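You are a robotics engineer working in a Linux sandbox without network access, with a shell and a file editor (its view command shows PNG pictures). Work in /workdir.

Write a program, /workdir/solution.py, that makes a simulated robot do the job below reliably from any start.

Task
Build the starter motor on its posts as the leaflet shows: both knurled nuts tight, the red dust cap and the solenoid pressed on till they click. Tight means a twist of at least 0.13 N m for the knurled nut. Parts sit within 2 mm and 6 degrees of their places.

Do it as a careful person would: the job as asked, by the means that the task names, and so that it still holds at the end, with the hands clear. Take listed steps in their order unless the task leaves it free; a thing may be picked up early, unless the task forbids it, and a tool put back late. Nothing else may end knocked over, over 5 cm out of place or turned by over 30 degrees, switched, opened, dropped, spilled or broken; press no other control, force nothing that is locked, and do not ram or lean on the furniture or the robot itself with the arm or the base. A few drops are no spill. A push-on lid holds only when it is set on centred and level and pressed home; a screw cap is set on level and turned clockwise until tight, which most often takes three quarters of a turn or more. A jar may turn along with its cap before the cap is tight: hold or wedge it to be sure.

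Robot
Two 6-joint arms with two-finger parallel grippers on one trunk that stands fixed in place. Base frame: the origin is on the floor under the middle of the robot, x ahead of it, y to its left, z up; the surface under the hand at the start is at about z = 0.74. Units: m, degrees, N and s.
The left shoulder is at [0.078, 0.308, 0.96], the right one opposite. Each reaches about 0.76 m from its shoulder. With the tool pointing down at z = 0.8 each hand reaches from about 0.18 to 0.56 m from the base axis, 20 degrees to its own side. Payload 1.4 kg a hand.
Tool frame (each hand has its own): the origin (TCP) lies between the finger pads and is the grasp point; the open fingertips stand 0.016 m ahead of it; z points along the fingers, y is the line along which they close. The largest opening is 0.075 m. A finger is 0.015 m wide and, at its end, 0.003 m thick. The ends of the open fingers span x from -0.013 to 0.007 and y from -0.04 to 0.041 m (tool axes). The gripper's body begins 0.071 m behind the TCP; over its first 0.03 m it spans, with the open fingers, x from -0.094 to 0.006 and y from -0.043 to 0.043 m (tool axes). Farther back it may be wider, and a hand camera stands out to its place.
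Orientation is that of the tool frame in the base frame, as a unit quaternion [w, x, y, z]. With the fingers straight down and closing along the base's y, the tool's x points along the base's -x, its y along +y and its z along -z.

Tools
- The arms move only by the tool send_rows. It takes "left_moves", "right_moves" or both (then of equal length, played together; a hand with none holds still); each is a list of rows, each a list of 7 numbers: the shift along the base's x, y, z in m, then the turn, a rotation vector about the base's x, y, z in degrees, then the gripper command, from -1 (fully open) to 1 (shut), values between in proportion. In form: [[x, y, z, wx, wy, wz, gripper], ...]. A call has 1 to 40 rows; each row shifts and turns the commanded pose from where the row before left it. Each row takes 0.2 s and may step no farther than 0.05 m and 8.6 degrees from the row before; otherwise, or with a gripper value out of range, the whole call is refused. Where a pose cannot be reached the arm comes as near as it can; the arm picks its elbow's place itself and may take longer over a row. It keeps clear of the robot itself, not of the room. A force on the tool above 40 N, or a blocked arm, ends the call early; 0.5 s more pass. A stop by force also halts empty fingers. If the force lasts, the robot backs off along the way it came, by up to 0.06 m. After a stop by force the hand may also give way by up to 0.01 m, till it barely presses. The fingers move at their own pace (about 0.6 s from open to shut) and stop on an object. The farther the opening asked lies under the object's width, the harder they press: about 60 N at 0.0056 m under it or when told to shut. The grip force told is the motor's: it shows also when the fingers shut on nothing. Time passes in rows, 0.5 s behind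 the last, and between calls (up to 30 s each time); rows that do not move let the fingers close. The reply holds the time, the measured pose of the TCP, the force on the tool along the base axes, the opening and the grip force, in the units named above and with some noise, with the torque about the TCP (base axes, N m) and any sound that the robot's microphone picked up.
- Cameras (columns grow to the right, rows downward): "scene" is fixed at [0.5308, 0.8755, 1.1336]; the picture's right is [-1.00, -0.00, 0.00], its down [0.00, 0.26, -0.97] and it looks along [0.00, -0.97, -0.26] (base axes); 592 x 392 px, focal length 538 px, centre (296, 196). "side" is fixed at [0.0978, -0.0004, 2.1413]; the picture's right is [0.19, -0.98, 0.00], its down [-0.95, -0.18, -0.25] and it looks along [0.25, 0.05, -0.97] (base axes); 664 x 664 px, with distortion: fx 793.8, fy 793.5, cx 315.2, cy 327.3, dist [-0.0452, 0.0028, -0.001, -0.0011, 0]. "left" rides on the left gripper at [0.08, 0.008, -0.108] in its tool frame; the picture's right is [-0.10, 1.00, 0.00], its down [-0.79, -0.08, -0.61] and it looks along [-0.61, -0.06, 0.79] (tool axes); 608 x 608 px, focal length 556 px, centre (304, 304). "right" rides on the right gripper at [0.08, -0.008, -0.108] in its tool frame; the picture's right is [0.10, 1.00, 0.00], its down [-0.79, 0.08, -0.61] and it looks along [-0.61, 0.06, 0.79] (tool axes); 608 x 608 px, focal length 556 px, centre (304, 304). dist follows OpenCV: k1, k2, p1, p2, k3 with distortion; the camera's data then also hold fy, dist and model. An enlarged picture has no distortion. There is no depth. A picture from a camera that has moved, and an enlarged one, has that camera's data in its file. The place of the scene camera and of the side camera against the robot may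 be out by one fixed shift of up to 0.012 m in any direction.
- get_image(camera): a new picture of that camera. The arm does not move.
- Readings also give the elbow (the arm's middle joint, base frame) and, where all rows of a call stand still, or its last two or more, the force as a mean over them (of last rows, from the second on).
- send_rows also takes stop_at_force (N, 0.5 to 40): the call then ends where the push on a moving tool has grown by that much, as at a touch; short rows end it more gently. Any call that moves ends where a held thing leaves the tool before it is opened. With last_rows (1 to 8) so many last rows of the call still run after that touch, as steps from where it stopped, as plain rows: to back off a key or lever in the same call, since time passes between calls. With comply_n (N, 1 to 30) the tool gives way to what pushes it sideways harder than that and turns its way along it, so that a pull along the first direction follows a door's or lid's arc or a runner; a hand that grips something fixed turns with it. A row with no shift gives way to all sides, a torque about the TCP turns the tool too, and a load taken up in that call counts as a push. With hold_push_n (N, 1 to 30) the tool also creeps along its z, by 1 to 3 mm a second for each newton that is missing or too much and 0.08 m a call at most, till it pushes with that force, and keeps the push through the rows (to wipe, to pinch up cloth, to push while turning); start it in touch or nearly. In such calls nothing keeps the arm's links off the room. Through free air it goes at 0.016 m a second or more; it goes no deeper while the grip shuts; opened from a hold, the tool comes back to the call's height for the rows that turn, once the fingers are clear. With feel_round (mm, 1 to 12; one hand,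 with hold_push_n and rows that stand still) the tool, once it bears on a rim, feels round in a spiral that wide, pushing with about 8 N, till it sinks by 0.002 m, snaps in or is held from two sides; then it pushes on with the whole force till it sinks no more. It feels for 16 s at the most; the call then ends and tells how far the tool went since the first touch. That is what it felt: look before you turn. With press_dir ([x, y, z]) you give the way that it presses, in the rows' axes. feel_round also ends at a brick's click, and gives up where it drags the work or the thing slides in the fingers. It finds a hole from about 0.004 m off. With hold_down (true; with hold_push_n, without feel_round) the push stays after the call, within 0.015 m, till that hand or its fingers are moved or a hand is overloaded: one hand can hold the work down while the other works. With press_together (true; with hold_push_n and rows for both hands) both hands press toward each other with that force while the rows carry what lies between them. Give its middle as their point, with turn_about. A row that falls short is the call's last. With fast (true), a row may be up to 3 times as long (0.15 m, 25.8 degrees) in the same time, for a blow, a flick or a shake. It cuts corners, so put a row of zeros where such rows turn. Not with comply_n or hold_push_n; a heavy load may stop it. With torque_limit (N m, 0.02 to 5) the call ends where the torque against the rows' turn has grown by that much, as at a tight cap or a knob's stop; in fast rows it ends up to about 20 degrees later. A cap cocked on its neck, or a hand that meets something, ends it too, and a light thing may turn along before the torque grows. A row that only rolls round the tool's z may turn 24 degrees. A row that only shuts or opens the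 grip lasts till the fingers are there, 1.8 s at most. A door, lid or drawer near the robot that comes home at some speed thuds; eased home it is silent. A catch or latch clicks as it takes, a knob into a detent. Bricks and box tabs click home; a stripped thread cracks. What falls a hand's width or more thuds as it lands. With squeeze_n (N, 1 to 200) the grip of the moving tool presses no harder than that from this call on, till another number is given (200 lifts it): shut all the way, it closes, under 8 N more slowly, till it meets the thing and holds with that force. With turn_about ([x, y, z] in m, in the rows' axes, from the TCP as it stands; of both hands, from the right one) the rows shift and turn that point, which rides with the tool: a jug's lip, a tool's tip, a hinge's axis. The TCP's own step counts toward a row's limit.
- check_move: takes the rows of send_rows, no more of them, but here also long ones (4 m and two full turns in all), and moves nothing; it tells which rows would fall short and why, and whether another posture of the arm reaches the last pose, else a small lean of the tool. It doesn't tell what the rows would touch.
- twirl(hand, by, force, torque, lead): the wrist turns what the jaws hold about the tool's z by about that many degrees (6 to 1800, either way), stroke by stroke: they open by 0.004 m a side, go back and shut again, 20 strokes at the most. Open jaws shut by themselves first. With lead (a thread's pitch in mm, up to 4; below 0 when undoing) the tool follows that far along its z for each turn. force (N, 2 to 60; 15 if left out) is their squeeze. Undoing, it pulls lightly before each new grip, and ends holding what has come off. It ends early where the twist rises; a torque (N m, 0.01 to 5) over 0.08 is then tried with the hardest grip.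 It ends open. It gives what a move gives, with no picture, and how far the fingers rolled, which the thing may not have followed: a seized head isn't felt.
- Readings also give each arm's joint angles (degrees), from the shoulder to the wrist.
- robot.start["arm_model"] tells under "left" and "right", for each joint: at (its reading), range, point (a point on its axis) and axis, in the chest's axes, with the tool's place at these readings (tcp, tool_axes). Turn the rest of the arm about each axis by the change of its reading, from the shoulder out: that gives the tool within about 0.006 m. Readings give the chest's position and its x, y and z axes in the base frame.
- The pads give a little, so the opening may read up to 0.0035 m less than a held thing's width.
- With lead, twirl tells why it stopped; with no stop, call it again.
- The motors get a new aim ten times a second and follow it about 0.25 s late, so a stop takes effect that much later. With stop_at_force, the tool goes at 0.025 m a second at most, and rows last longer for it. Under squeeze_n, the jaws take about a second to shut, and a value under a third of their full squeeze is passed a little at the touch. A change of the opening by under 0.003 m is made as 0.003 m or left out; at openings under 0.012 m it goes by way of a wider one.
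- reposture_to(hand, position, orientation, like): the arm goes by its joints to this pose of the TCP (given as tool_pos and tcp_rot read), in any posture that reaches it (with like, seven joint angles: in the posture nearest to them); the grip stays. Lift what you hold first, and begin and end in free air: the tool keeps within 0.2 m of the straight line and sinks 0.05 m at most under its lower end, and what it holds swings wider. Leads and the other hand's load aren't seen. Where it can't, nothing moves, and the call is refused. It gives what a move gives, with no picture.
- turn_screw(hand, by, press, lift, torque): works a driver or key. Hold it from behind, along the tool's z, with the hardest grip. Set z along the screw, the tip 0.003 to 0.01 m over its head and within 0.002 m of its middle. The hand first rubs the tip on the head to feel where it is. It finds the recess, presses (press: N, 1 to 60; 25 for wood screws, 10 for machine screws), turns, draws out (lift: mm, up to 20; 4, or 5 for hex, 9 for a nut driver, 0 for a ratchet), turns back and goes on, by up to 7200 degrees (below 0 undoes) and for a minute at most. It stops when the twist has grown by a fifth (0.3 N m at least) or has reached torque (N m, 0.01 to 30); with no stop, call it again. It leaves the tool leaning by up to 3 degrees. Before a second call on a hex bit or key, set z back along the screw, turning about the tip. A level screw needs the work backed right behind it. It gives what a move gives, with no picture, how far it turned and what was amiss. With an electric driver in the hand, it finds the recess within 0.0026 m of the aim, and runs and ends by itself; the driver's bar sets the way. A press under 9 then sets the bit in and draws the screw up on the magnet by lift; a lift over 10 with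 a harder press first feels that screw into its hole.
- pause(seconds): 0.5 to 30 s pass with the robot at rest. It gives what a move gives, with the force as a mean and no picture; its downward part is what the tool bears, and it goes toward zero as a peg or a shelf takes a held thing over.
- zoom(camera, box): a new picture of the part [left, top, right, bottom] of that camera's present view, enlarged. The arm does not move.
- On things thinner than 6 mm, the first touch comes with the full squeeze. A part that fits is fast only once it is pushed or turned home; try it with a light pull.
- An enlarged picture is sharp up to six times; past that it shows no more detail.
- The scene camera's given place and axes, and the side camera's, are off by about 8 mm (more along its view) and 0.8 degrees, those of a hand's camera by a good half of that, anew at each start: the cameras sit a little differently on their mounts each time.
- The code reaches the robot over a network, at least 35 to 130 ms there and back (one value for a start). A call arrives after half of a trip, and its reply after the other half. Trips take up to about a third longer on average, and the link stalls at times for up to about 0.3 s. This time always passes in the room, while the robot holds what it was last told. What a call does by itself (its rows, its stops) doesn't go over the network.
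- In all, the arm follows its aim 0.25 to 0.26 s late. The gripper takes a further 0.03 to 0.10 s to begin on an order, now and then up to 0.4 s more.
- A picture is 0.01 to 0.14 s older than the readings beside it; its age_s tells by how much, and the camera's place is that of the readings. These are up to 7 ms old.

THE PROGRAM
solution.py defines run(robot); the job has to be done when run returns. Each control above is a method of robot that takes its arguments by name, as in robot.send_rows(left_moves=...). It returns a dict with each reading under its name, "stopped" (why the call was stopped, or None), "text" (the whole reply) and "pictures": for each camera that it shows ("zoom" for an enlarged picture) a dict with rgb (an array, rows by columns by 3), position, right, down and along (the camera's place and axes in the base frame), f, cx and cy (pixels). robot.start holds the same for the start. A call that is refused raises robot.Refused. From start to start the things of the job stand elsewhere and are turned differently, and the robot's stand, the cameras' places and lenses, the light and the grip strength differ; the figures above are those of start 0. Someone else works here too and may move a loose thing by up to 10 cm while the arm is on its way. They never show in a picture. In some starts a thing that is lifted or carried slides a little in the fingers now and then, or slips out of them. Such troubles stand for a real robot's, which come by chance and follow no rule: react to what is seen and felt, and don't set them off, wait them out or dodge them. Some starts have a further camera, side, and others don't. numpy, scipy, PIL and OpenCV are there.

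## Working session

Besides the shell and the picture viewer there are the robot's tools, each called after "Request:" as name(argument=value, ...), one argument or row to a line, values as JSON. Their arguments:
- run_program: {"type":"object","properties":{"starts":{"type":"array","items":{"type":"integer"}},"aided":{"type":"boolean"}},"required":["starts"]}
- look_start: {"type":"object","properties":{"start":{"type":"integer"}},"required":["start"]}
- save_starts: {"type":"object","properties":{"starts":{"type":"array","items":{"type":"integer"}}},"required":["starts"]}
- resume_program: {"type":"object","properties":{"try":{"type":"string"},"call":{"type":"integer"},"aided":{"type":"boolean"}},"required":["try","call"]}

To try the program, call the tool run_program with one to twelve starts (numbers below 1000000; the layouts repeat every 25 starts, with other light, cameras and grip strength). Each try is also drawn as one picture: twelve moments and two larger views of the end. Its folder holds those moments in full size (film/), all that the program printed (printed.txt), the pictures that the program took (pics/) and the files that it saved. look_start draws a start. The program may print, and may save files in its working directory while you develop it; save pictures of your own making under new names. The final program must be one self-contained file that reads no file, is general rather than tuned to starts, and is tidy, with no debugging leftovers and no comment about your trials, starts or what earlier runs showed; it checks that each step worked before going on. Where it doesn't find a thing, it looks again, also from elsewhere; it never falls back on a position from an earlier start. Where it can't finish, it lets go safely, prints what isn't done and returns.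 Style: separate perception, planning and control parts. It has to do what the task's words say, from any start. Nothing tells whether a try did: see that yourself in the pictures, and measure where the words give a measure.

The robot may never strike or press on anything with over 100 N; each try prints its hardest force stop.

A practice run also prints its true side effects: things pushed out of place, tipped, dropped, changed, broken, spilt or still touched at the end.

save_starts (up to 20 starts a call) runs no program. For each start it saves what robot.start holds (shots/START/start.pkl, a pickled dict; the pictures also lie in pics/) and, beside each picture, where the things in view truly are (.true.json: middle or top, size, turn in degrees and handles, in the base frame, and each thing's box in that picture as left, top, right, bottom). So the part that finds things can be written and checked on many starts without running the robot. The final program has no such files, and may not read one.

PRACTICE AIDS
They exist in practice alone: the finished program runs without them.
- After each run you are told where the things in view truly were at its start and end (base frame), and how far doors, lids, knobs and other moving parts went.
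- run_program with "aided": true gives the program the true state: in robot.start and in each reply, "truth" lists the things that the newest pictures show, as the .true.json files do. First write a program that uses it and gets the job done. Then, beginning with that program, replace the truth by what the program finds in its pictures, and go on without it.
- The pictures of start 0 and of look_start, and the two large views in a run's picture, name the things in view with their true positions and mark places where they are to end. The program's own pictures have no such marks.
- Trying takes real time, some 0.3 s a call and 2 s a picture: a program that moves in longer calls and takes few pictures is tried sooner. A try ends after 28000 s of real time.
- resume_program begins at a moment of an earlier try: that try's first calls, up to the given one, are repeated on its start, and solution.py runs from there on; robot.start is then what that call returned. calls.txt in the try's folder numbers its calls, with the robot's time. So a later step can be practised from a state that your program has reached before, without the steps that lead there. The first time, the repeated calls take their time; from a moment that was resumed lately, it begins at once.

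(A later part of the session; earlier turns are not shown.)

```bash
cd /workdir && cat src/i_routes.py
```

```text
from h_grasps import *

REGRIP_COST = 2.5
PATH_MARGIN, ARM_MARGIN = 22 * MM, 22 * MM
STROKE_STEP, NUT_OPENING, NUT_GRIP_LOW, NUT_HEADROOM = 5, 30 * MM, 164 * MM, 35 * MM


def resting_pose(kind, spot, tilt, azimuth, up=-EX):
    """A part on a spot of the ground, its axis tilted toward a heading, with one of its own sides turned up."""
    R = turn(EZ, azimuth) @ turn(EY, tilt) @ turn(EZ, 180 - yaw_of(up))
    T = pose(R, spot - R @ kind.shape.middle)
    return shifted(T, EZ * (spot[2] - apply(T, kind.shape.skin)[:, 2].min()))


def come_to_rest(world, kind, T):
    """The pose that a part takes when it is let go on the board."""
    middle, axis = apply(T, kind.shape.middle), T[:3, 2]
    tilt = min((0, kind.lying_tilt, 180), key=lambda tilt: abs(tilt - angle_between(axis, EZ)))
    T = turned_about(T, aligning(axis, turn(EZ, yaw_of(axis)) @ turn(EY, tilt)[:, 2]), middle)
    return shifted(T, EZ * (world.board_top - apply(T, kind.shape.skin)[:, 2].min()))


def staging_spots(world, thing, shunned):
    """Spots on the board, clear of all and of some more bodies: one near each shoulder and one between them."""
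    cells = np.stack(np.meshgrid(np.arange(-0.15, 0.15, 0.015), np.arange(-0.27, 0.28, 0.015)), -1).reshape(-1, 2)
    spots = np.c_[world.board + cells @ world.bench[:2, :2].T, np.full(len(cells), world.board_top)]
    size = thing.kind.shape.radius
    spots = spots[world.on_board(spots, -size - 8 * MM)]
    room = np.full(len(spots), 0.09)
    for shape, T in world.bodies(without=thing) + list(shunned):
        centres = apply(T, shape.patches()[0][:, 0])
        room = np.minimum(room, np.linalg.norm(spots[:, None, :2] - centres[:, :2], axis=2).min(1) - size - 6 * MM)
    spots, room = spots[room > 10 * MM], room[room > 10 * MM]
    reaches = [np.linalg.norm(spots[:, :2] - SHOULDER[:2] * [1, SIDE[hand]], axis=1) for hand in HANDS]
    wants = [np.abs(reaches[0] - 0.3), np.abs(reaches[1] - 0.3), np.maximum(*reaches)]
    return [spots[k] for k in {int(np.argmin(want - 1.5 * room)) for want in wants if len(spots)}]


def staging_poses(here, lying, shunned=()):
    """Poses to set a part down in, each with the pose in which it comes to rest. A squat part may be let go aslant."""
    kind, poses = here.setting.thing.kind, []
    for spot in staging_spots(here.setting.world, here.setting.thing, shunned):
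        if kind.stands:
            poses += [[resting_pose(kind, spot, 0, a)] * 2 for a in range(0, kind.period or 1, 30)]
        if kind.lying_tilt and lying:
            poses += [[resting_pose(kind, spot, kind.lying_tilt, a, here.up)] * 2 for a in range(0, 360, 45)]
        if isinstance(here, Site) and here.T[2, 2] < -0.6 and not kind.flips:
            poses += [[resting_pose(kind, spot, 180, 0)] * 2]
        if kind in (PLANET, NUT, CAP) and lying:
            poses += [[resting_pose(kind, spot, tilt, a) for tilt in (30, 0)] for a in range(0, 360, 45)]
    return poses


# A carry in one grip, from a source to a target. It leads on from the site where the part then rests.
Leg = namedtuple("Leg", "source target end")


def best_route(legs, starts, goals):
    """The first transfer of the cheapest chain of legs from one of some sites to one of some others, and its cost."""
    costs, settled = {leg: transfer_costs(leg.source, leg.target).min() for leg in legs}, {}
    while True:
        routes, live = {start: (0.0, []) for start in starts}, [leg for leg in legs if np.isfinite(costs[leg])]
        for leg in live * 4:
            so_far, route = routes.get(leg.source, (np.inf, None))
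            if so_far + REGRIP_COST + costs[leg] < routes.get(leg.end, (np.inf,))[0]:
                routes[leg.end] = so_far + REGRIP_COST + costs[leg], route + [leg]
        cost, route = min((routes[goal] for goal in goals if goal in routes), key=lambda found: found[0], default=(np.inf, None))
        if route is None or all(leg in settled for leg in route):
            return route and settled[route[0]], cost
        leg = next(leg for leg in route if leg not in settled)
        settled[leg] = best_transfer(leg.source, leg.target)
        costs[leg] = settled[leg].cost if settled[leg] else np.inf
        for other in live:
            if other not in settled and {other.source, other.target} & {leg.source, leg.target}:
                costs[other] = transfer_costs(other.source, other.target).min()


def legs_from(source, targets):
    """Legs from a source to some pairs of a site and the site that it leads on from, with the source's own grips."""
    return [Leg(source, site if site.grips is source.grips else Site(site.setting, site.T, site.step, source.grips), end)
            for site, end in targets if site is not source]


def next_transfer(here, step, direct=True):
    """The next move of a part toward its seat, straight there or to a spot where it can be gripped better, and the
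    cost of the whole route."""
    setting, held = here.setting, isinstance(here, InHand)
    world, thing = setting.world, setting.thing
    there = Site(setting, world.seat(step), step)
    legs = legs_from(here, [(there, there)] * direct)
    transfer, cost = best_route(legs, [here], [there])
    if cost < (5 if held else 3) * REGRIP_COST:
        return transfer, cost
    stages = []
    for T, rest in staging_poses(here, held or here.T[2, 2] < 0.6 or not thing.kind.stands):
        site = Site(setting, T)
        stages.append((site, next((end for _, end in stages if np.allclose(end.T, rest)), site)))
    legs += legs_from(here, stages)
    for end in dict.fromkeys(end for _, end in stages):
        legs += legs_from(end, [(there, there)] + stages * bool(end.T[2, 2] < 0.9))
    transfer, cost = best_route(legs, [here], [there])
    grips = not held and (transfer is None or transfer.take.cost > 2.5) and spare_grips(here)
    if grips:
        anyhow = Site(setting, thing.T, grips=grips, tight=here.tight)
        transfer, cost = best_route(legs + legs_from(anyhow, [(there, there)] + stages), [here, anyhow], [there])
    return transfer, cost


def way_down(here, shunned=()):
    """The cheapest way to set a part down anywhere on the board, upright if that can be."""
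    for lying, drop in ((False, 0), (True, 0), *[(True, drop) for drop in (7, 15) if isinstance(here, InHand)]):
        poses = [T for T, rest in staging_poses(here, lying, shunned) if T is rest]
        sites = [Site(here.setting, shifted(T, EZ * drop * MM), grips=here.grips) for T in poses]
        transfer = best_route([Leg(here, site, site) for site in sites], [here], sites)[0]
        if transfer:
            return transfer
    return None


def clearing_move(world, thing, step):
    """The move that takes a neighbour out of the way of a part that can't be got at as things lie."""
    def distance(rival):
        return np.linalg.norm((rival.middle - thing.middle)[:2]) + 0.1 * (not rival.kind.stands)

    rest = copy.copy(world)
    for rival in sorted((rival for rival in world.loose if rival is not thing and distance(rival) < 0.3), key=distance):
        rest.loose = [some for some in rest.loose if some is not rival]
        transfer = next_transfer(Site(Setting(rest, thing), thing.T), step)[0]
        if transfer:
            tool = transfer.source.tools(transfer.take.index)
            move = way_down(Site(Setting(world, rival), rival.T), gripper_bodies(tool, FULL_OPENING) + [(CAMERA_BODY, tool)])
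            if move:
                return move
            rest.loose.append(rival)
    return None


def joint_steps(hand, a, b, reach, degrees):
    """Joint angles from a (left out) to b, in steps that move the tool by no more than reach and degrees."""
    count = 1
    while True:
        joints = np.linspace(a, b, count + 1)
        tools = [arm_chain(hand, q)[0] for q in joints]
        worst = max(max(d / reach, angle / degrees) for d, angle in map(gap, tools, tools[1:]))
        if worst <= 1:
            return joints[1:], tools[1:]
        count = max(count + 1, int(count * worst))


class Traveller:
    """An arm as the path planner sees it: its opening, what it holds, and the balls that cover the other arm."""

    def __init__(self, world, hand, width, load, other):
        self.world, self.hand, self.width, self.load, self.other = world, hand, width, load, other
        self.obstacles = Obstacles(world.bodies() + [(MOUNT, np.eye(4))])

    def room(self, tools):
        room = np.minimum(self.obstacles.clearance(tools, self.width, self.width, self.load, PATH_MARGIN),
                          ground_clearance(self.world, tools, self.width))
        room = np.minimum(room, trunk_gap(self.hand, tools) + 10 * MM)
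        if self.load:
            points = transformed(tools @ self.load[1], self.load[0].skin[::15])
            room = np.minimum(room, (points[..., 2] - self.world.ground(points, 10 * MM)).min(1))
        return room

    def arm_gap(self, q):
        balls = arm_balls(self.hand, q)
        if self.load:
            middle = apply(arm_chain(self.hand, q)[0] @ self.load[1], self.load[0].middle)
            balls = np.vstack([balls[0], middle]), np.r_[balls[1], self.load[0].radius]
        return ball_gap(balls, self.other)

    def margin_of(self, corners):
        """The share of the wanted distance that a path keeps; less is wanted toward ends that are tight themselves."""
        steps = [joint_steps(self.hand, a, b, 0.018, 6) for a, b in zip(corners, corners[1:])]
        joints = np.vstack([corners[:1]] + [joints for joints, _ in steps])
        tools = np.array([arm_chain(self.hand, corners[0])[0]] + [tool for _, tools in steps for tool in tools])
        way = np.r_[0, np.cumsum(np.linalg.norm(np.diff(tools[:, :3, 3], axis=0), axis=1))]

        def kept(values, margin):
            eased = np.minimum(values[0] + 0.15 * way, values[-1] + 0.15 * (way[-1] - way)) - 3 * MM
            return np.where(values < eased, values / margin, 1).min()

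        share = kept(self.room(tools), PATH_MARGIN)
        return min(share, kept(np.array([self.arm_gap(q) for q in joints]), ARM_MARGIN)) if share > 0.3 else share

    def lifted(self, q, by):
        """The joints with the hand higher up: straight up where the arm reaches, else swung up from the shoulder."""
        above, margin = solve_joints(self.hand, raised(arm_chain(self.hand, q)[0], EZ * by))
        return above[0] if margin[0] > 4 else np.maximum(q - np.eye(6)[1] * by / (7 * MM), JOINT_LOW + 4)

    def path(self, start, goal):
        """Corners of a clear path in the joints, without the start, and the pace for it; None if none is found."""
        heights = (0, 0.04, 0.08, 0.13, 0.19, 0.26)
        options = []
        for up, down, swing in itertools.product(heights, heights, (0, 15, 35)):
            corners = [start] + [self.lifted(start, up)] * (up > 0) + [self.lifted(goal, down)] * (down > 0) + [goal]
            if swing:
                k = 1 + (up > 0)
                middle = (corners[k - 1] + corners[k]) / 2 + np.array([0, -1, 0.4, 0, 0, 0]) * swing
                corners.insert(k, np.clip(middle, JOINT_LOW + 4, JOINT_HIGH - 4))
            options.append(np.array(corners))
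        options.sort(key=lambda corners: np.abs(np.diff(corners, axis=0) * [1, 1.3, 1, 0.7, 0.7, 0.7]).max(1).sum())
        best, most = None, 0.35
        for corners in options:
            share = self.margin_of(corners)
            if share > 0.99:
                return corners[1:], 1.0
            if share > most + 0.05:
                best, most = (corners[1:], 0.5), share
        return best


def stroke_options(obstacles, axis, hand, tilt):
    """Tool poses all round a nut's axis, counterclockwise and twice over, and their costs for a hand."""
    R = leaning_tool(0, tilt)
    tool = pose(R, -R @ [-1.5, 0, 12] * MM)
    tool = raised(tool, EZ * (NUT_GRIP_LOW - apply(tool, gripper_points(np.array([18 * MM]))[0])[:, 2].min()))
    tools = raised(spins(np.arange(0, 720, STROKE_STEP)) @ tool, axis)
    costs = reach_cost(hand, tools)
    usable = costs < 2.5
    usable[usable] = obstacles.clearance(tools[usable], 18 * MM, NUT_OPENING, enough=3 * MM) > 1.5 * MM
    usable[1:] &= np.abs(np.diff(solve_joints(hand, tools)[0], axis=0)).max(1) < 4 * STROKE_STEP
    return tools, np.where(usable, costs, np.inf)


def best_stroke(world, axis, nut):
    """The hand and the clockwise tool poses of the best stroke round a nut's axis, and the pose to come in at."""
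    options, obstacles = [], Obstacles(world.bodies(without=nut))
    for hand, tilt in itertools.product(HANDS, (0, 10, 20, 30, 40)):
        tools, costs = stroke_options(obstacles, axis, hand, tilt)
        headroom = np.minimum(solve_joints(hand, raised(tools, EZ * NUT_HEADROOM))[1], 15)
        for first in np.flatnonzero(np.isfinite(costs[:len(costs) // 2])):
            count = np.r_[np.isfinite(costs[first:first + 220 // STROKE_STEP + 1]), False].argmin()
            rows = np.arange(first, first + count)[::-1]
            if count * STROKE_STEP > 40 and headroom[rows].max() > 5:
                options.append((count * STROKE_STEP - 1.2 * tilt - 30 * costs[rows].mean(), hand, tools[rows], headroom[rows].argmax()))
    return max(options, key=lambda option: option[0])[1:] if options else None


def looking_tools(mount, distances):
    """Tool poses that put the origin in the free part of the hand camera's picture, and the lines of sight."""
    sight = mount[:3, :3] @ unit([0, -0.22, 1])
    tools, lines = [], []
    for elevation, azimuth in itertools.product((20, 30, 40, 50, 60, 70, 80), range(-180, 180, 15)):
        line = heading(azimuth) * math.cos(math.radians(elevation)) - EZ * math.sin(math.radians(elevation))
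        R = frame_from(line, -heading(azimuth)) @ frame_from(sight, EX).T
        for roll, distance in itertools.product(range(-100, 101, 20), distances):
            rolled = turn(line, roll) @ R
            tools.append(pose(rolled, -line * distance - rolled @ mount[:3, 3]))
            lines.append(line * distance)
    return np.array(tools), np.array(lines)


def best_viewpoint(traveller, choices, points, occluders, preference, start):
    """Joints from which a hand's camera sees some points well. preference gives a cost to each line of sight."""
    tools, lines = choices
    target = points.mean(0)
    tools = raised(tools, target)
    joints = solve_joints(traveller.hand, tools)[0]
    costs = reach_cost(traveller.hand, tools) + preference(lines) + np.abs(joints - start).max(1) / 250
    best, best_cost = None, np.inf
    order = np.argsort(costs)[:np.isfinite(costs).sum()]
    for batch in np.array_split(order, len(order) // 40 + 1):
        if not len(batch) or costs[batch[0]] > best_cost:
            break
        for k in batch[traveller.room(tools[batch]) >= PATH_MARGIN]:
            if costs[k] < best_cost and traveller.arm_gap(joints[k]) > ARM_MARGIN + 10 * MM:
                cost = costs[k] + 3 * hidden(target - lines[k], points, occluders).mean()
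                if cost < best_cost:
                    best, best_cost = joints[k], cost
    return best
```

```bash
cd /workdir && head -22 src/a_geometry.py && cat src/j_arms.py src/m_mover.py
```

```text
import copy
import functools
import itertools
import math

import cv2
import numpy as np
from scipy.spatial.transform import Rotation

from devnote import note

MM = 1e-3
EX, EY, EZ = np.eye(3)


def unit(v):
    v = np.asarray(v, float)
    return v / max(np.linalg.norm(v), 1e-12)


def cross(a, b):
    return np.array([a[1] * b[2] - a[2] * b[1], a[2] * b[0] - a[0] * b[2], a[0] * b[1] - a[1] * b[0]])
from f_calibration import *
from i_routes import *

FRICTION = np.array([0.16, 0.48, 0.36, 0.25, 0.28, 0.22])
STIFFNESS = np.radians([75, 70, 75, 10.5, 10.5, 10.5])
STEP_SCATTER = np.array([0.16, 0.10, 0.11, 0.10, 0.09, 0.08])
BLOCKING_STRAIN = np.array([1.3, 1.8, 2.0, 4.0, 3.5, 3.0])
JOINT_SETS = np.array(list(itertools.product((False, True), repeat=6))[1:])
SHOULDER_JOINT = np.eye(6)[1]


class Stuck(Exception):
    """Something that was tried did not work out."""


class Lost(Stuck):
    """A part has left the hand or the place where it was."""

    def __init__(self, kind, where, how):
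        super().__init__(f"the {kind.name} {how}")
        self.kind, self.where = kind, where


def grip_value(opening):
    return float(np.clip(1 - 2 * opening / FULL_OPENING, -1, 1))


class Arm:
    """One arm: what it was told, what it reads, and what it holds.

    Each joint trails its aim by a bias and by its friction, on the side given by way. The orders sent lie beyond
    the aims by what the joints give under a force: the load's weight, less any push. lash tells on which side of its
    play the first joint lies. fix takes the calibrated tool pose to the true one as last seen near here. exit lists
    the points through which the tool gets back into free air."""

    def __init__(self, hand, reply):
        self.hand, self.grip, self.load = hand, -1.0, None
        self.q = joint_reading(reply, hand)
        self.aim, self.told, self.way = self.q.copy(), self.q.copy(), np.zeros(6)
        self.bias, self.friction = np.zeros(6), FRICTION.copy()
        self.lash, self.fix, self.push, self.astray, self.exit = 0.0, np.eye(4), 0.0, False, []
        self.free_twists = []
        self.read(reply)

    def read(self, reply, passing=()):
        q = joint_reading(reply, self.hand)
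        first = [self.q[0], *(p[0] for p in passing if abs(p[0] - q[0]) > 0.8), q[0]]
        for change in np.diff(first):
            self.lash = float(np.clip(self.lash + change * (abs(change) > 0.04) / USUAL_PLAY, -1, 1))
        self.q, self.width = q, reply[self.hand + "_width"]

    def hold(self, load):
        self.load, self.push, self.bias = load, 0.0, self.bias * (self.weight < 0.3)

    @property
    def weight(self):
        return self.load.kind.grams * 9.81e-3 if self.load else 0.0

    @property
    def posture(self):
        return Posture(self.hand, self.q, self.lash)

    @property
    def strain(self):
        """By how many degrees each joint is held back from its aim, beyond what is usual."""
        return self.aim - self.q - self.bias - self.way * self.friction

    @property
    def blocked(self):
        return bool((np.abs(self.strain) > BLOCKING_STRAIN).any())

    def learn_trail(self, before):
        """Learns from how the joints have come to rest after a move through free air."""
        surprise = np.clip(self.strain, -0.8, 0.8) * (np.abs(self.q - before) > 0.15)
        self.bias = np.clip(self.bias + 0.3 * surprise, -1.5, 1.5)
        self.friction = np.clip(self.friction + 0.17 * surprise * self.way, 0.5 * FRICTION, 2.2 * FRICTION)

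    def give(self, q, force):
        """By how many degrees the joints give way to a force on the middle of what the hand holds."""
        point = apply(arm_chain(self.hand, q)[0], self.load.middle if self.load else EZ * 0.012)
        return np.degrees(force @ jacobian(self.hand, q, point)[:3]) / STIFFNESS

    def order_for(self, aim):
        return aim + self.give(aim, EZ * (self.weight - self.push))

    def slack_aim(self):
        """An aim that urges the joints on less, so that a jolt leaves the arm where it is."""
        way, self.way = self.way, np.zeros(6)
        return self.aim - way * 0.7 * FRICTION

    def aims_along(self, joints):
        """Aims that take the joints through some angles. Joints that needn't move keep their aims."""
        aim, anchor, aims = self.aim.copy(), self.q.copy(), []
        for q in joints:
            moved = np.abs(q - anchor) > 0.1
            self.way[moved], anchor[moved] = np.sign(q - anchor)[moved], q[moved]
            aim[moved] = (q + self.bias + self.way * self.friction)[moved]
            aims.append(aim.copy())
        return aims

    def aim_after(self, step):
        """The aim for a small step of some joints. A joint that goes on the same way is always urged further."""
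        way = np.sign(step)
        change = self.q + step + self.bias + way * self.friction - self.aim
        change = way * np.maximum(way * change, np.maximum(0.6 * np.abs(step), 0.12))
        self.way = np.where(step != 0, way, self.way)
        return self.aim + change


class Rig:
    """Moves the arms, in true coordinates."""

    def __init__(self, robot, calibration):
        self.robot, self.calibration, self.reply = robot, calibration, robot.start
        self.arms, self.heard = {hand: Arm(hand, robot.start) for hand in HANDS}, ""

    def tool(self, hand):
        arm = self.arms[hand]
        return arm.fix @ self.calibration.tool(arm.posture)

    def joints(self, hand):
        return self.arms[hand].q + self.calibration.offsets(hand, self.arms[hand].q)

    def readings_at(self, hand, joints, lash=0.0):
        return np.array([q - self.calibration.offsets(hand, q, lash) for q in joints])

    def bodies(self, hand):
        """A hand as shapes, with what it holds."""
        arm, tool = self.arms[hand], self.tool(hand)
        held = [(arm.load.kind.shape, tool @ arm.load.T)] if arm.load else []
        return gripper_bodies(tool, arm.width) + held

    def take_reply(self, reply, aims=None):
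        self.reply = reply
        for hand, arm in self.arms.items():
            arm.read(reply, (aims or {}).get(hand, ()))

    def rebase(self, hand):
        arm = self.arms[hand]
        arm.told, arm.way, arm.push, arm.astray = arm.q.copy(), np.zeros(6), 0.0, True
        arm.aim = arm.q - arm.give(arm.q, EZ * arm.weight)

    def resync(self, hand):
        """Gives an arm in free air its order anew, whole, after a move that fell short left that order in doubt."""
        arm = self.arms[hand]
        arm.aim, arm.way = arm.q.copy(), np.zeros(6)
        order = arm.order_for(arm.aim)
        tool = arm_chain(hand, order, AS_READ)[0]
        try:
            self.take_reply(self.robot.reposture_to(hand=hand, position=tool[:3, 3].tolist(), like=np.insert(order, 2, 0).tolist(),
                                                    orientation=np.roll(Rotation.from_matrix(tool[:3, :3]).as_quat(), 1).tolist()))
            arm.told, arm.bias, arm.astray = order, np.zeros(6), False
        except self.robot.Refused:
            arm.aim = arm.told - arm.give(arm.q, EZ * arm.weight)

    def play(self, aims, pace=1.0, rest=0, free=False, grip=None, **options):
        """Takes the arms through their lists of aims together.

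        rest is the number of still rows after the move, and grip their grip; free says that nothing is touched."""
        before = {hand: self.arms[hand].q for hand in aims}
        rows = {}
        for hand, corners in aims.items():
            arm = self.arms[hand]
            tools, orders = [arm_chain(hand, arm.told)[0]], [arm.order_for(aim) for aim in corners]
            for a, b in zip([arm.told, *orders], orders):
                tools += joint_steps(hand, a, b, 0.048 * pace, 8.4 * pace)[1]
            tools = inv(ARM_STANDS[hand]) @ np.array(tools)
            rows[hand] = [[*(b[:3, 3] - a[:3, 3]).tolist(), *np.degrees(rotvec(b[:3, :3] @ a[:3, :3].T)).tolist(), arm.grip]
                          for a, b in zip(tools, tools[1:])]
            arm.aim, arm.told = corners[-1], orders[-1]
        count = max(map(len, rows.values())) + rest
        for hand in rows:
            self.arms[hand].grip = self.arms[hand].grip if grip is None else grip
            rows[hand] += [[0.0] * 6 + [self.arms[hand].grip]] * (count - len(rows[hand]))
        for first in range(0, count, 40):
            try:
                reply = self.robot.send_rows(**{hand + "_moves": rows[hand][first:first + 40] for hand in rows}, **options)
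            except self.robot.Refused as refusal:
                reply = {**self.reply, "stopped": str(refusal), "heard": ""}
            trouble = reply["stopped"] or ("out of reach" in reply["text"] and "a pose was out of reach")
            self.heard += reply.get("heard") or ""
            self.take_reply(reply, aims if trouble or first + 40 >= count else None)
            for hand, arm in self.arms.items():
                lost = arm.load if arm.load and arm.width < max(0.35 * arm.load.width, arm.load.width - 9 * MM) else None
                if lost or (hand in aims and arm.load and "left the tool" in str(trouble)):
                    lost, arm.load = arm.load, None
                    self.rebase(hand)
                    raise Lost(lost.kind, apply(self.tool(hand), lost.middle), "has left the hand")
            if trouble:
                for hand in aims:
                    self.rebase(hand)
                note("stopped", text=[line for line in reply["text"].split("\n") if "stopped" in line or "out of reach" in line])
                raise Stuck("a move was cut short")
        for hand in aims if free else ():
            if not self.arms[hand].blocked:
                self.arms[hand].learn_trail(before[hand])

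    def travel(self, paths, pace=1.0):
        """Follows paths of true joint angles through free air."""
        for hand in paths:
            self.arms[hand].fix, self.arms[hand].exit = np.eye(4), []
            if self.arms[hand].astray:
                self.resync(hand)
        self.play({hand: self.arms[hand].aims_along(self.readings_at(hand, path)) for hand, path in paths.items()}, pace, rest=2, free=True)

    def motor_angles(self, hand, tools):
        """The readings at which the tool is at some true poses."""
        arm = self.arms[hand]
        joints = solve_joints(hand, inv(arm.fix) @ np.array(tools))[0]
        lash = np.clip(arm.lash + (joints[-1, 0] - self.joints(hand)[0]) / USUAL_PLAY, -1, 1)
        return np.clip(self.readings_at(hand, joints, lash), JOINT_LOW - 1, JOINT_HIGH + 1)

    def follow(self, hand, tools, **options):
        self.play({hand: self.arms[hand].aims_along(self.motor_angles(hand, tools))}, **options)

    def go_straight(self, hand, goal, stride=0.02, **options):
        """Moves the tool along a line, by a stride a row."""
        start = self.tool(hand)
        distance, angle = gap(start, goal)
        shares = np.linspace(0, 1, int(max(distance / stride, angle / 6)) + 2)[1:]
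        self.follow(hand, [blend(start, goal, s) for s in shares], **options)

    def step_joints(self, hand, step, **options):
        self.play({hand: [self.arms[hand].aim_after(step)]}, **options)

    def miss(self, hand, goal, point, tolerances):
        """How far a point of the tool is from where a goal pose has it, and the tool's turn, in tolerances."""
        tool = self.tool(hand)
        return motion_between(tool, goal, apply(tool, point)) / in_metres(tolerances)

    def is_within(self, hand, goal, point, tolerances):
        x, y, z, *turns = self.miss(hand, goal, point, tolerances)
        return max(math.hypot(x, y), abs(z), np.linalg.norm(turns)) < 1

    def settle(self, hand, goal, point, tolerances, tries=5):
        """Brings the tool to a pose within tolerances (mm and degrees, base axes), moving as few joints as it can."""
        for _ in range(tries):
            if self.is_within(hand, goal, point, tolerances):
                return True
            arm = self.arms[hand]
            rates = jacobian(hand, self.joints(hand), apply(self.calibration.tool(arm.posture), point))
            step = surest_step(rates / in_metres(tolerances)[:, None], self.miss(hand, goal, point, tolerances), arm.way)
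            self.step_joints(hand, step, rest=1 + int(np.abs(step).max() > 0.6), free=True)
            if arm.blocked:
                note("blocked", strain=arm.strain)
                raise Stuck("the hand has met something")
        return self.is_within(hand, goal, point, tolerances)

    def set_opening(self, hand, opening):
        self.arms[hand].grip = grip_value(opening)
        self.play({hand: [self.arms[hand].aim]})

    def let_go(self, hand, opening):
        arm = self.arms[hand]
        arm.hold(None)
        arm.grip = grip_value(opening)
        self.play({hand: [arm.slack_aim()]}, rest=1)

    def shut(self, hand, squeeze):
        self.play({hand: [self.arms[hand].slack_aim()]}, rest=1, grip=1.0, squeeze_n=squeeze)


def in_metres(tolerances):
    return np.r_[np.array(tolerances[:3]) * MM, np.radians(tolerances[3:])]


def surest_step(rates, miss, way):
    """The step of the joints that is likeliest to end near the goal, given how each joint that moves will scatter."""
    options = []
    for joints in JOINT_SETS:
        used, step = rates[:, joints], np.zeros(6)
        step[joints] = np.linalg.solve(used.T @ used + 0.3 * np.eye(joints.sum()), used.T @ miss)
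        scatter = rates * joints * (STEP_SCATTER + 0.04 * (step * way <= 0) + 0.04 * np.abs(step))
        spread, left = scatter @ scatter.T + 0.25 * np.eye(6), miss - rates @ step
        if np.abs(step[joints]).min() > 0.06 or joints.all():
            options.append((left @ np.linalg.solve(spread, left) + np.linalg.slogdet(spread)[1], step))
    return min(options, key=lambda option: option[0])[1]
from l_survey import *


class Mover:
    """Takes the arms through free air."""

    def __init__(self, rig, calibration, world):
        self.rig, self.calibration, self.world = rig, calibration, world

    def traveller(self, hand, opening=None, sweep=()):
        """sweep lists poses that the other hand is going to take."""
        arm, rival = self.rig.arms[hand], other(hand)
        balls = [arm_balls(rival, q) for q in [self.rig.joints(rival), *(solve_joints(rival, sweep)[0] if len(sweep) else ())]]
        return Traveller(self.world, hand, arm.width if opening is None else opening, arm.load and arm.load.body,
                         tuple(map(np.concatenate, zip(*balls))))

    def set_opening(self, hand, opening):
        """Opens or shuts an empty hand, after lifting it to where there is room for that."""
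        rig = self.rig
        if abs(rig.arms[hand].width - opening) > 2 * MM:
            traveller, here = self.traveller(hand), rig.joints(hand)
            widths = sorted((rig.arms[hand].width, opening))
            for joints in [here] + [traveller.lifted(here, up) for up in (0.03, 0.06, 0.1, 0.15)]:
                if traveller.obstacles.clearance(arm_chain(hand, joints)[0][None], *widths)[0] > 7 * MM:
                    break
            if joints is not here:
                self.go(hand, joints)
            rig.set_opening(hand, opening)

    def rise(self, hand):
        """Lifts a hand well above the table, and parks it."""
        traveller, here = self.traveller(hand), self.rig.joints(hand)
        up = self.world.board_top + 0.16 - self.rig.tool(hand)[2, 3]
        if up > 0.02:
            above = traveller.lifted(here, up)
            if traveller.room(arm_chain(hand, above)[0][None])[0] > 12 * MM:
                self.go(hand, above)
        self.park(hand)

    def park(self, hand):
        """Takes a hand out to its side, as far as the table reaches."""
        tool = pose(leaning_tool(10 * SIDE[hand], 10), (0.3, 0.42 * SIDE[hand], 1.04))
        tool = shifted(tool, EY * SIDE[hand] * min(wall_gap(self.world, tool[None])[0] - 0.035, 0))
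        if gap(self.rig.tool(hand), tool)[0] > 0.03:
            self.go(hand, solve_joints(hand, tool)[0][0], make_room=False)

    def go(self, hand, joints, opening=None, make_room=True):
        """Takes an arm to some joint angles, parking the other if that is in the way."""
        if opening is not None:
            self.set_opening(hand, opening)
        traveller = self.traveller(hand)
        crowded = make_room and traveller.arm_gap(joints) < ARM_MARGIN + 30 * MM
        path = None if crowded else traveller.path(self.rig.joints(hand), joints)
        if path is None and make_room:
            self.park(other(hand))
            path = self.traveller(hand).path(self.rig.joints(hand), joints)
        if path is None:
            raise Stuck("there is no clear way")
        self.rig.travel({hand: path[0]}, path[1] * (0.6 if self.rig.arms[hand].load else 1))

    def go_to(self, hand, tool, opening=None):
        joints, margin = solve_joints(hand, tool)
        if margin[0] < -3:
            raise Stuck("a pose is out of reach")
        self.go(hand, np.clip(joints[0], JOINT_LOW + 3, JOINT_HIGH - 3), opening)

    def make_room(self, hand, sweep):
        """Parks the other arm if it is near any of some poses that a hand is going to take."""
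        traveller = self.traveller(hand)
        if min(map(traveller.arm_gap, solve_joints(hand, sweep)[0])) < ARM_MARGIN + 10 * MM:
            self.park(other(hand))

    def look_from(self, hand, points, distances, preference, occluders=(), sweep=()):
        """Takes a hand's camera to where it sees some points. Tells whether there is such a place."""
        choices = looking_tools(self.calibration.mount(hand), distances)
        joints = best_viewpoint(self.traveller(hand, FULL_OPENING, sweep), choices, points, occluders, preference,
                                self.rig.joints(hand))
        if joints is None:
            return False
        self.go(hand, joints, FULL_OPENING, make_room=False)
        return True

    def watch(self, hand, points, tool, sweep):
        """Brings the other hand's camera to where it sees some points from the side while a hand works at them."""
        own = unit(points.mean(0) - apply(tool, self.calibration.mount(hand)[:3, 3]))

        def preference(lines):
            length = np.linalg.norm(lines, axis=1)
            return 1.5 * (lines @ own / length) ** 2 + 1.5 * np.abs(lines[:, 2] / length + 0.55) + 4 * length

        occluders = gripper_bodies(tool, self.rig.arms[hand].width) + [(CAMERA_BODY, tool)] + self.world.motor()
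        try:
            if self.look_from(other(hand), points, (0.22, 0.26, 0.31, 0.37, 0.43, 0.5), preference, occluders, sweep):
                return [hand, other(hand)]
        except Stuck:
            self.back_out(other(hand))
        self.make_room(hand, sweep)
        return [hand]

    def back_out(self, hand):
        """Takes a hand back into free air after something has gone wrong."""
        rig, arm = self.rig, self.rig.arms[hand]
        arm.push, points, arm.exit = 0.0, arm.exit, []
        if not points and self.traveller(hand).room(rig.tool(hand)[None])[0] < 6 * MM:
            points = [rig.tool(hand)[:3, 3] + EZ * 0.04]
        for point in points:
            try:
                rig.go_straight(hand, pose(rig.tool(hand)[:3, :3], point), 0.008, rest=1)
            except Lost:
                raise
            except Stuck:
                continue
```

```bash
cd /workdir && cat src/n_handling.py src/p_job.py
```

```text
from mm_scout import *


class Skill:
    """Something that one hand does in the course of a transfer."""

    def __init__(self, job, hand):
        self.rig, self.sight, self.mover, self.world = job.rig, job.sight, job.mover, job.world
        self.hand, self.arm = hand, job.rig.arms[hand]

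    @property
    def tool(self):
        return self.rig.tool(self.hand)

    def release(self, opening, way):
        self.arm.exit = [self.tool[:3, 3] + way]
        self.rig.let_go(self.hand, opening)
        self.rig.go_straight(self.hand, raised(self.tool, way), 0.012)
        self.arm.exit = []


class Picking(Skill):
    """Takes up a loose part."""

    def __init__(self, job, transfer):
        super().__init__(job, transfer.hand)
        self.site, self.take, self.thing = transfer.source, transfer.take, transfer.source.thing
        self.grip, self.planned = self.site.grips.tools[self.take.index], self.site.tools(self.take.index)

    @property
    def goal(self):
        return self.thing.T @ self.grip

    def locate(self):
        """Measures the part from where the hand's camera is."""
        thing, kind = self.thing, self.thing.kind
        view = self.sight.picture(self.hand, thing.middle, kind.shape.radius + 15 * MM)
        occluders = self.world.bodies(without=thing)
        fit = self.sight.measure_thing(thing, view, 10)
        turned = refined(kind, fit.T, [view], occluders, stiffness((2, 2, 0.7), (2, 2, 10)))
        if gap(turned.T, fit.T)[1] > 10 and support(kind, turned, [view], occluders) > 1.08 * support(kind, fit, [view], occluders):
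            fit = turned
        note("locate", [view], [(kind.shape, fit.seen_at)], fit=fit, moved=motion_between(thing.T, fit.T, thing.middle), paint=round(painted(kind, fit, [view], occluders), 2))
        if fit.score < 0.35 or credit_for(kind, fit, [view], occluders) < 0.27:
            self.world.doubt(thing)
            raise Lost(kind, thing.middle, "is not where it was")
        thing.T, self.arm.fix = fit.T, fit.T @ inv(fit.seen_at[0])

    def inspect(self):
        thing, skin = self.thing, self.thing.kind.shape.skin

        def preference(lines):
            length = np.linalg.norm(lines, axis=1)
            return 4 * length + np.abs(lines[:, 2] / length + 0.75)

        if not self.mover.look_from(self.hand, apply(thing.T, skin[::len(skin) // 20 + 1]), (0.18, 0.23, 0.3), preference,
                                    self.world.bodies(without=thing)):
            raise Stuck(f"the {thing.kind.name} can't be seen")
        self.locate()

    def approach(self):
        """Brings the open hand to the start of its way in, measuring the part from as near as it can."""
        hand, take = self.hand, self.take
        nearer = [raised(self.goal, unit(take.way) * d) for d in np.arange(min(np.linalg.norm(take.way), 0.05), 0.012, -0.005)]
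        shares = [self.sight.would_show(hand, tool, take.opening, self.thing) for tool in nearer]
        self.mover.make_room(hand, [self.goal, raised(self.goal, take.way)])
        if max(shares) < 0.5:
            self.inspect()
        self.mover.go_to(hand, raised(self.goal, take.way), take.opening)
        self.arm.exit = [self.tool[:3, 3]]
        if max(shares) >= 0.5:
            lookout = next(tool for tool, share in zip(nearer, shares) if share > max(shares) - 0.1)
            if gap(lookout, self.tool)[0] > 8 * MM:
                self.rig.go_straight(hand, lookout, 0.02, rest=1, free=True)
            self.locate()
        distance, angle = gap(self.goal, self.planned)
        if distance > 9 * MM or angle > 12:
            raise Stuck(f"the {self.thing.kind.name} lies otherwise than was planned for")

    def feel_ground(self):
        """Sets the open fingertips lightly on the ground round the part, to learn how high the hand truly is."""
        rig, hand, arm = self.rig, self.hand, self.arm
        spot = self.thing.middle - EZ * self.thing.kind.height / 2

        def over_ground(tool):
            return apply(tool, gripper_points(np.array([arm.width]))[0])[:, 2].min() - spot[2]

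        sink = jacobian(hand, rig.joints(hand), spot)[2, 1]
        rig.go_straight(hand, raised(self.goal, -EZ * (over_ground(self.goal) + 3 * MM)), 0.006, rest=1)
        for _ in range(4):
            before = over_ground(self.tool)
            rig.step_joints(hand, SHOULDER_JOINT * 3 * MM / -sink, rest=1)
            error = over_ground(self.tool)
            note("touch", before=before / MM, error=error / MM, strain=arm.strain)
            if before - error < 0.7 * MM and arm.strain[1] > 0.25:
                break
        line = spot - apply(self.tool, self.rig.calibration.mount(hand)[:3, 3])
        arm.fix = shifted(arm.fix, line / -line[2] * np.clip(error + 0.2 * MM, -3.5 * MM, 3.5 * MM))
        rig.go_straight(hand, self.goal, 0.006, rest=2, free=True)

    def run(self):
        rig, hand, arm, thing, take, grips = self.rig, self.hand, self.arm, self.thing, self.take, self.site.grips
        self.approach()
        rig.go_straight(hand, raised(self.goal, unit(take.way) * 4 * MM), 0.015, rest=2, free=True)
        if grips.shallow[take.index]:
            self.feel_ground()
        tolerances = (1.0, 1.0, 0.4, 3, 3, 4) if grips.shallow[take.index] else (1.3, 1.3, 1.0, 2, 2, 3)
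        rig.settle(hand, self.goal, EZ * 13 * MM, tolerances, 7)
        note("at grip", miss=motion_between(self.tool, self.goal, self.goal[:3, 3]))
        rig.shut(hand, thing.kind.squeeze)
        note("shut", width=arm.width, miss=motion_between(self.tool, self.goal, self.goal[:3, 3]))
        width = grips.width[take.index]
        if abs(arm.width - width + 1.2 * MM) > 3.5 * MM or arm.width < 0.4 * width:
            self.release(take.opening, take.way)
            raise Stuck(f"the grip has missed the {thing.kind.name}")
        held = inv(self.tool) @ thing.T
        arm.hold(Load(thing.kind, shifted(held, EY * (inv(self.grip) - held)[1, 3]), grips.listed[grips.group[take.index]]))
        self.world.loose.remove(thing)
        lifted = raised(self.tool, EZ * self.site.headroom)
        arm.exit = [lifted[:3, 3], lifted[:3, 3] + take.carry]
        rig.go_straight(hand, lifted, 0.008)
        rig.go_straight(hand, raised(lifted, take.carry), 0.015)
        arm.exit = []


class Placing(Skill):
    """Puts down what a hand holds."""

    def __init__(self, job, transfer):
        super().__init__(job, transfer.hand)
        self.site, self.give, self.load = transfer.target, transfer.give, self.arm.load
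        self.planned = self.site.tools(self.give.index)
        if self.load.kind.flips and (self.planned @ self.load.T)[:3, 2] @ self.site.T[:3, 2] < 0:
            self.load.T = self.load.T @ end_for_end(self.load.kind)

    def tool_for(self, T):
        """The tool pose that has the part at a pose, turned about its axis as near as it can be to the plan."""
        tools = T @ spins(np.arange(0, 360, self.load.kind.period or 2)) @ inv(self.load.T)
        return tools[np.einsum("nij,ij->n", tools[:, :3, :3], self.planned[:3, :3]).argmax()]


class SettingDown(Placing):
    """Sets a part down on the board, to be gripped anew."""

    def run(self):
        rig, hand, arm, give = self.rig, self.hand, self.arm, self.give
        goal = self.tool_for(self.site.T)
        above = raised(goal, EZ * self.site.headroom)
        self.mover.make_room(hand, [goal, raised(above, give.carry)])
        self.mover.go_to(hand, raised(above, give.carry))
        arm.exit = [above[:3, 3], self.tool[:3, 3]]
        rig.go_straight(hand, above, 0.012, rest=2, free=True)
        rig.settle(hand, above, self.load.middle, (4, 4, 3, 1.5, 1.5, 5), 2)
        rig.go_straight(hand, raised(goal, -EZ * 2 * MM), 0.004, rest=1)
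        sink = jacobian(hand, rig.joints(hand), apply(goal, self.load.middle))[2, 1]
        for _ in range(5):
            before = self.tool[2, 3]
            rig.step_joints(hand, SHOULDER_JOINT * 3 * MM / -sink, rest=1)
            note("set", over=(self.tool[2, 3] - goal[2, 3]) / MM, strain=arm.strain)
            if before - self.tool[2, 3] < MM and arm.strain[1] > 0.25:
                break
        self.world.loose.append(Thing(self.load.kind, come_to_rest(self.world, self.load.kind, self.tool @ self.load.T)))
        self.release(give.opening, give.way)
from o_insertion import *

ATTEMPTS = 10
NUT_STEPS = [step for step in STEPS if step.kind is NUT]


class Job:
    """Builds the motor step by step, and tries again where something goes wrong."""

    def __init__(self, robot):
        self.robot = robot
        self.calibration = Calibration(robot.start)
        self.world = World(self.calibration.bench())
        self.rig = Rig(robot, self.calibration)
        self.sight = Sight(robot, self.rig, self.calibration, self.world)
        self.mover = Mover(self.rig, self.calibration, self.world)
        self.scout = Scout(self)
        self.last_seen, self.nuts_tight = {}, False

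    def holder(self):
        return next((hand for hand in HANDS if self.rig.arms[hand].load), None)

    def way_to_fetch(self, step):
        """The first move for the handiest loose part of a step's kind, or else for another that is in its way."""
        world = self.world
        things = [thing for thing in world.loose if thing.kind is step.kind]
        things = [thing for thing in things if world.on_motor(thing.middle)] or things

        def cheapest(tight):
            plans = [next_transfer(Site(Setting(world, thing), thing.T, tight=tight), step) for thing in things]
            return min(plans, key=lambda plan: plan[1])[0]

        transfer = cheapest(False)
        if transfer is None and not world.on_motor(things[0].middle) and things[0].score > CLEAR_CREDIT:
            transfer = clearing_move(world, things[0], step) or cheapest(True)
        if transfer is None:
            world.doubt(things[0])
            raise Lost(step.kind, things[0].middle, "can't be gripped where it seems to lie")
        return transfer

    def plan(self, step, direct):
        """The next move toward doing a step. Unless it may be direct, a held part is set down first."""
        if hand := self.holder():
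            here = InHand(self.world, hand, self.rig.arms[hand].load)
            transfer = (here.setting.thing.kind is step.kind and next_transfer(here, step, direct)[0]) or way_down(here)
            if transfer is None:
                raise Stuck(f"there is no way to set the {here.setting.thing.kind.name} down")
        else:
            transfer = self.way_to_fetch(step)
        note("==", kind=transfer.target.thing.kind.name, hand=transfer.hand, cost=round(transfer.cost, 1), tilt=transfer.target.grips.tilt[transfer.give.index], lift=transfer.give.lift, direct=bool(transfer.target.step))
        return transfer

    def perform(self, skill):
        """Runs a skill. The pose of the hand at which one has failed is shunned from then on."""
        try:
            return skill.run()
        except Stuck:
            self.world.failed_tools.append((skill.hand, skill.planned))
            raise

    def look_at_seat(self, step):
        """Views of a step's seat from both hands, from places chosen for that."""
        seat, kind, views = self.world.seat(step), step.kind, []
        points = apply(seat, np.array([heading(a) * kind.shape.girth * 0.8 + EZ * kind.height for a in range(0, 360, 45)]))
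        for hand in HANDS:
            def preference(lines):
                length = np.linalg.norm(lines, axis=1)
                return 4 * length + np.abs(lines[:, 2] / length + 0.7) + lines[:, 1] / length * SIDE[hand]

            self.mover.park(other(hand))
            if self.mover.look_from(hand, points, (0.2, 0.25, 0.31), preference, self.world.motor()):
                views += self.sight.motor_views([hand], points.mean(0))
        return views

    def check_seat(self, step, views):
        """Books a part as built if the views show it on its seat, and as loose if they show it near there."""
        world, kind, seat = self.world, step.kind, self.world.seat(step)
        if kind is NUT:
            seat = shifted(seat, EZ * (NutInsertion.THREAD - step.seat[2]) * MM)
        for again in (False, True):
            views = self.look_at_seat(step) if again or not views else views
            fit = self.sight.measure_seated(kind, seat, views)
            seen = any(view.anchored for view in views) and fit.score > 0.45 + 0.1 * (kind is PLANET) and credit_for(kind, fit, views, world.motor()) > 0.25
            note("after", views, [(kind.shape, fit.seen_at), (world.motor_shape(), [world.bench] * 2)], fit=fit, moved=motion_between(seat, fit.T, seat[:3, 3]), anchors=np.array([v.anchor_score for v in views]), paint=round(painted(kind, fit, views, world.motor()), 2))
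            if seen and is_seated(kind, fit.T, seat):
                world.built.append(Thing(kind, inv(world.bench) @ (fit.T if kind in LOOSELY_SEATED else seat)))
                return True
        if seen:
            world.loose.append(Thing(kind, fit.T))
        else:
            self.last_seen[kind] = seat[:3, 3]
        return False

    def recover(self, trouble):
        """Takes both hands back into free air after a trouble."""
        note("TROUBLE", trouble=trouble)
        if isinstance(trouble, Lost):
            self.last_seen[trouble.kind] = trouble.where
        for hand, arm in self.rig.arms.items():
            try:
                if arm.grip > 0.99 and not arm.load:
                    self.rig.let_go(hand, arm.width + 10 * MM)
                self.mover.back_out(hand)
            except Stuck as further:
                self.recover(further)

    def is_missing(self, kind):
        known = self.world.built + self.world.loose + [arm.load for arm in self.rig.arms.values() if arm.load]
        return sum(thing.kind is kind for thing in known) < sum(step.kind is kind for step in STEPS)

    def find_again(self, step):
        """Looks for a lost part. Tells whether it has turned up on its seat."""
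        where = self.last_seen.pop(step.kind, None)
        if where is not None and np.linalg.norm((where - self.world.seat(step)[:3, 3])[:2]) < 0.03 and where[2] > self.world.seat(step)[2, 3] + MM:
            loose = len(self.world.loose)
            if self.check_seat(step, []):
                return True
            if len(self.world.loose) > loose:
                return False
        self.scout.search(step.kind, where)
        return False

    def build(self, step):
        """Puts a part on its seat, by way of the board where it has to be gripped anew."""
        kind, world, failures = step.kind, self.world, 0
        world.failed_tools = []
        for _ in range(ATTEMPTS):
            try:
                for lost in [lost for lost in self.last_seen if lost is not kind]:
                    self.scout.search(lost, self.last_seen.pop(lost))
                if self.is_missing(kind) and self.find_again(step):
                    return
                transfer = self.plan(step, direct=failures < 2)
                if not self.holder():
                    failures = 0
                    self.perform(Picking(self, transfer))
                if transfer.target.step is None:
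                    self.perform(SettingDown(self, transfer))
                elif self.check_seat(step, self.perform(INSERTIONS.get(kind, Insertion)(self, transfer))):
                    return
            except Stuck as trouble:
                failures += 1
                self.recover(trouble)
        raise Stuck(f"the {kind.name} could not be put in its place")

    def tighten(self):
        """Runs both nuts down before either is pulled tight, so that the bracket stays level."""
        far, near = zip(NUT_STEPS, [thing for thing in self.world.built if thing.kind is NUT])
        for (step, nut), tight in ((far, False), (near, True), (far, True)):
            for attempt in range(4):
                try:
                    Tightening(self, step, nut).run(tight)
                    break
                except Stuck as trouble:
                    self.recover(trouble)
            else:
                raise Stuck("a nut could not be tightened")
        self.nuts_tight = True

    def prepare(self):
        self.scout.calibrate(view_of(self.robot.start["pictures"]["scene"]))
        self.scout.survey([step.kind for step in STEPS])

    def assemble(self):
        for step in STEPS[len(self.world.built):]:
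            self.build(step)
            if step is NUT_STEPS[-1]:
                self.tighten()

    def stand_clear(self):
        """Sets down whatever is still held, and parks both hands."""
        for _ in range(4):
            try:
                if hand := self.holder():
                    transfer = way_down(InHand(self.world, hand, self.rig.arms[hand].load))
                    if transfer:
                        self.perform(SettingDown(self, transfer))
                for hand in HANDS:
                    self.mover.rise(hand)
                return
            except Stuck as trouble:
                self.recover(trouble)

    def left_to_do(self):
        return [f"fit the {step.kind.name}" for step in STEPS[len(self.world.built):]] + ["tighten the nuts"] * (not self.nuts_tight)


def run(robot):
    job = Job(robot)
    try:
        job.prepare()
        job.assemble()
    except Stuck as trouble:
        print(f"Stopped, since {trouble}. Not done: {', '.join(job.left_to_do())}.")
    else:
        print("The starter motor is built.")
    job.stand_clear()
```

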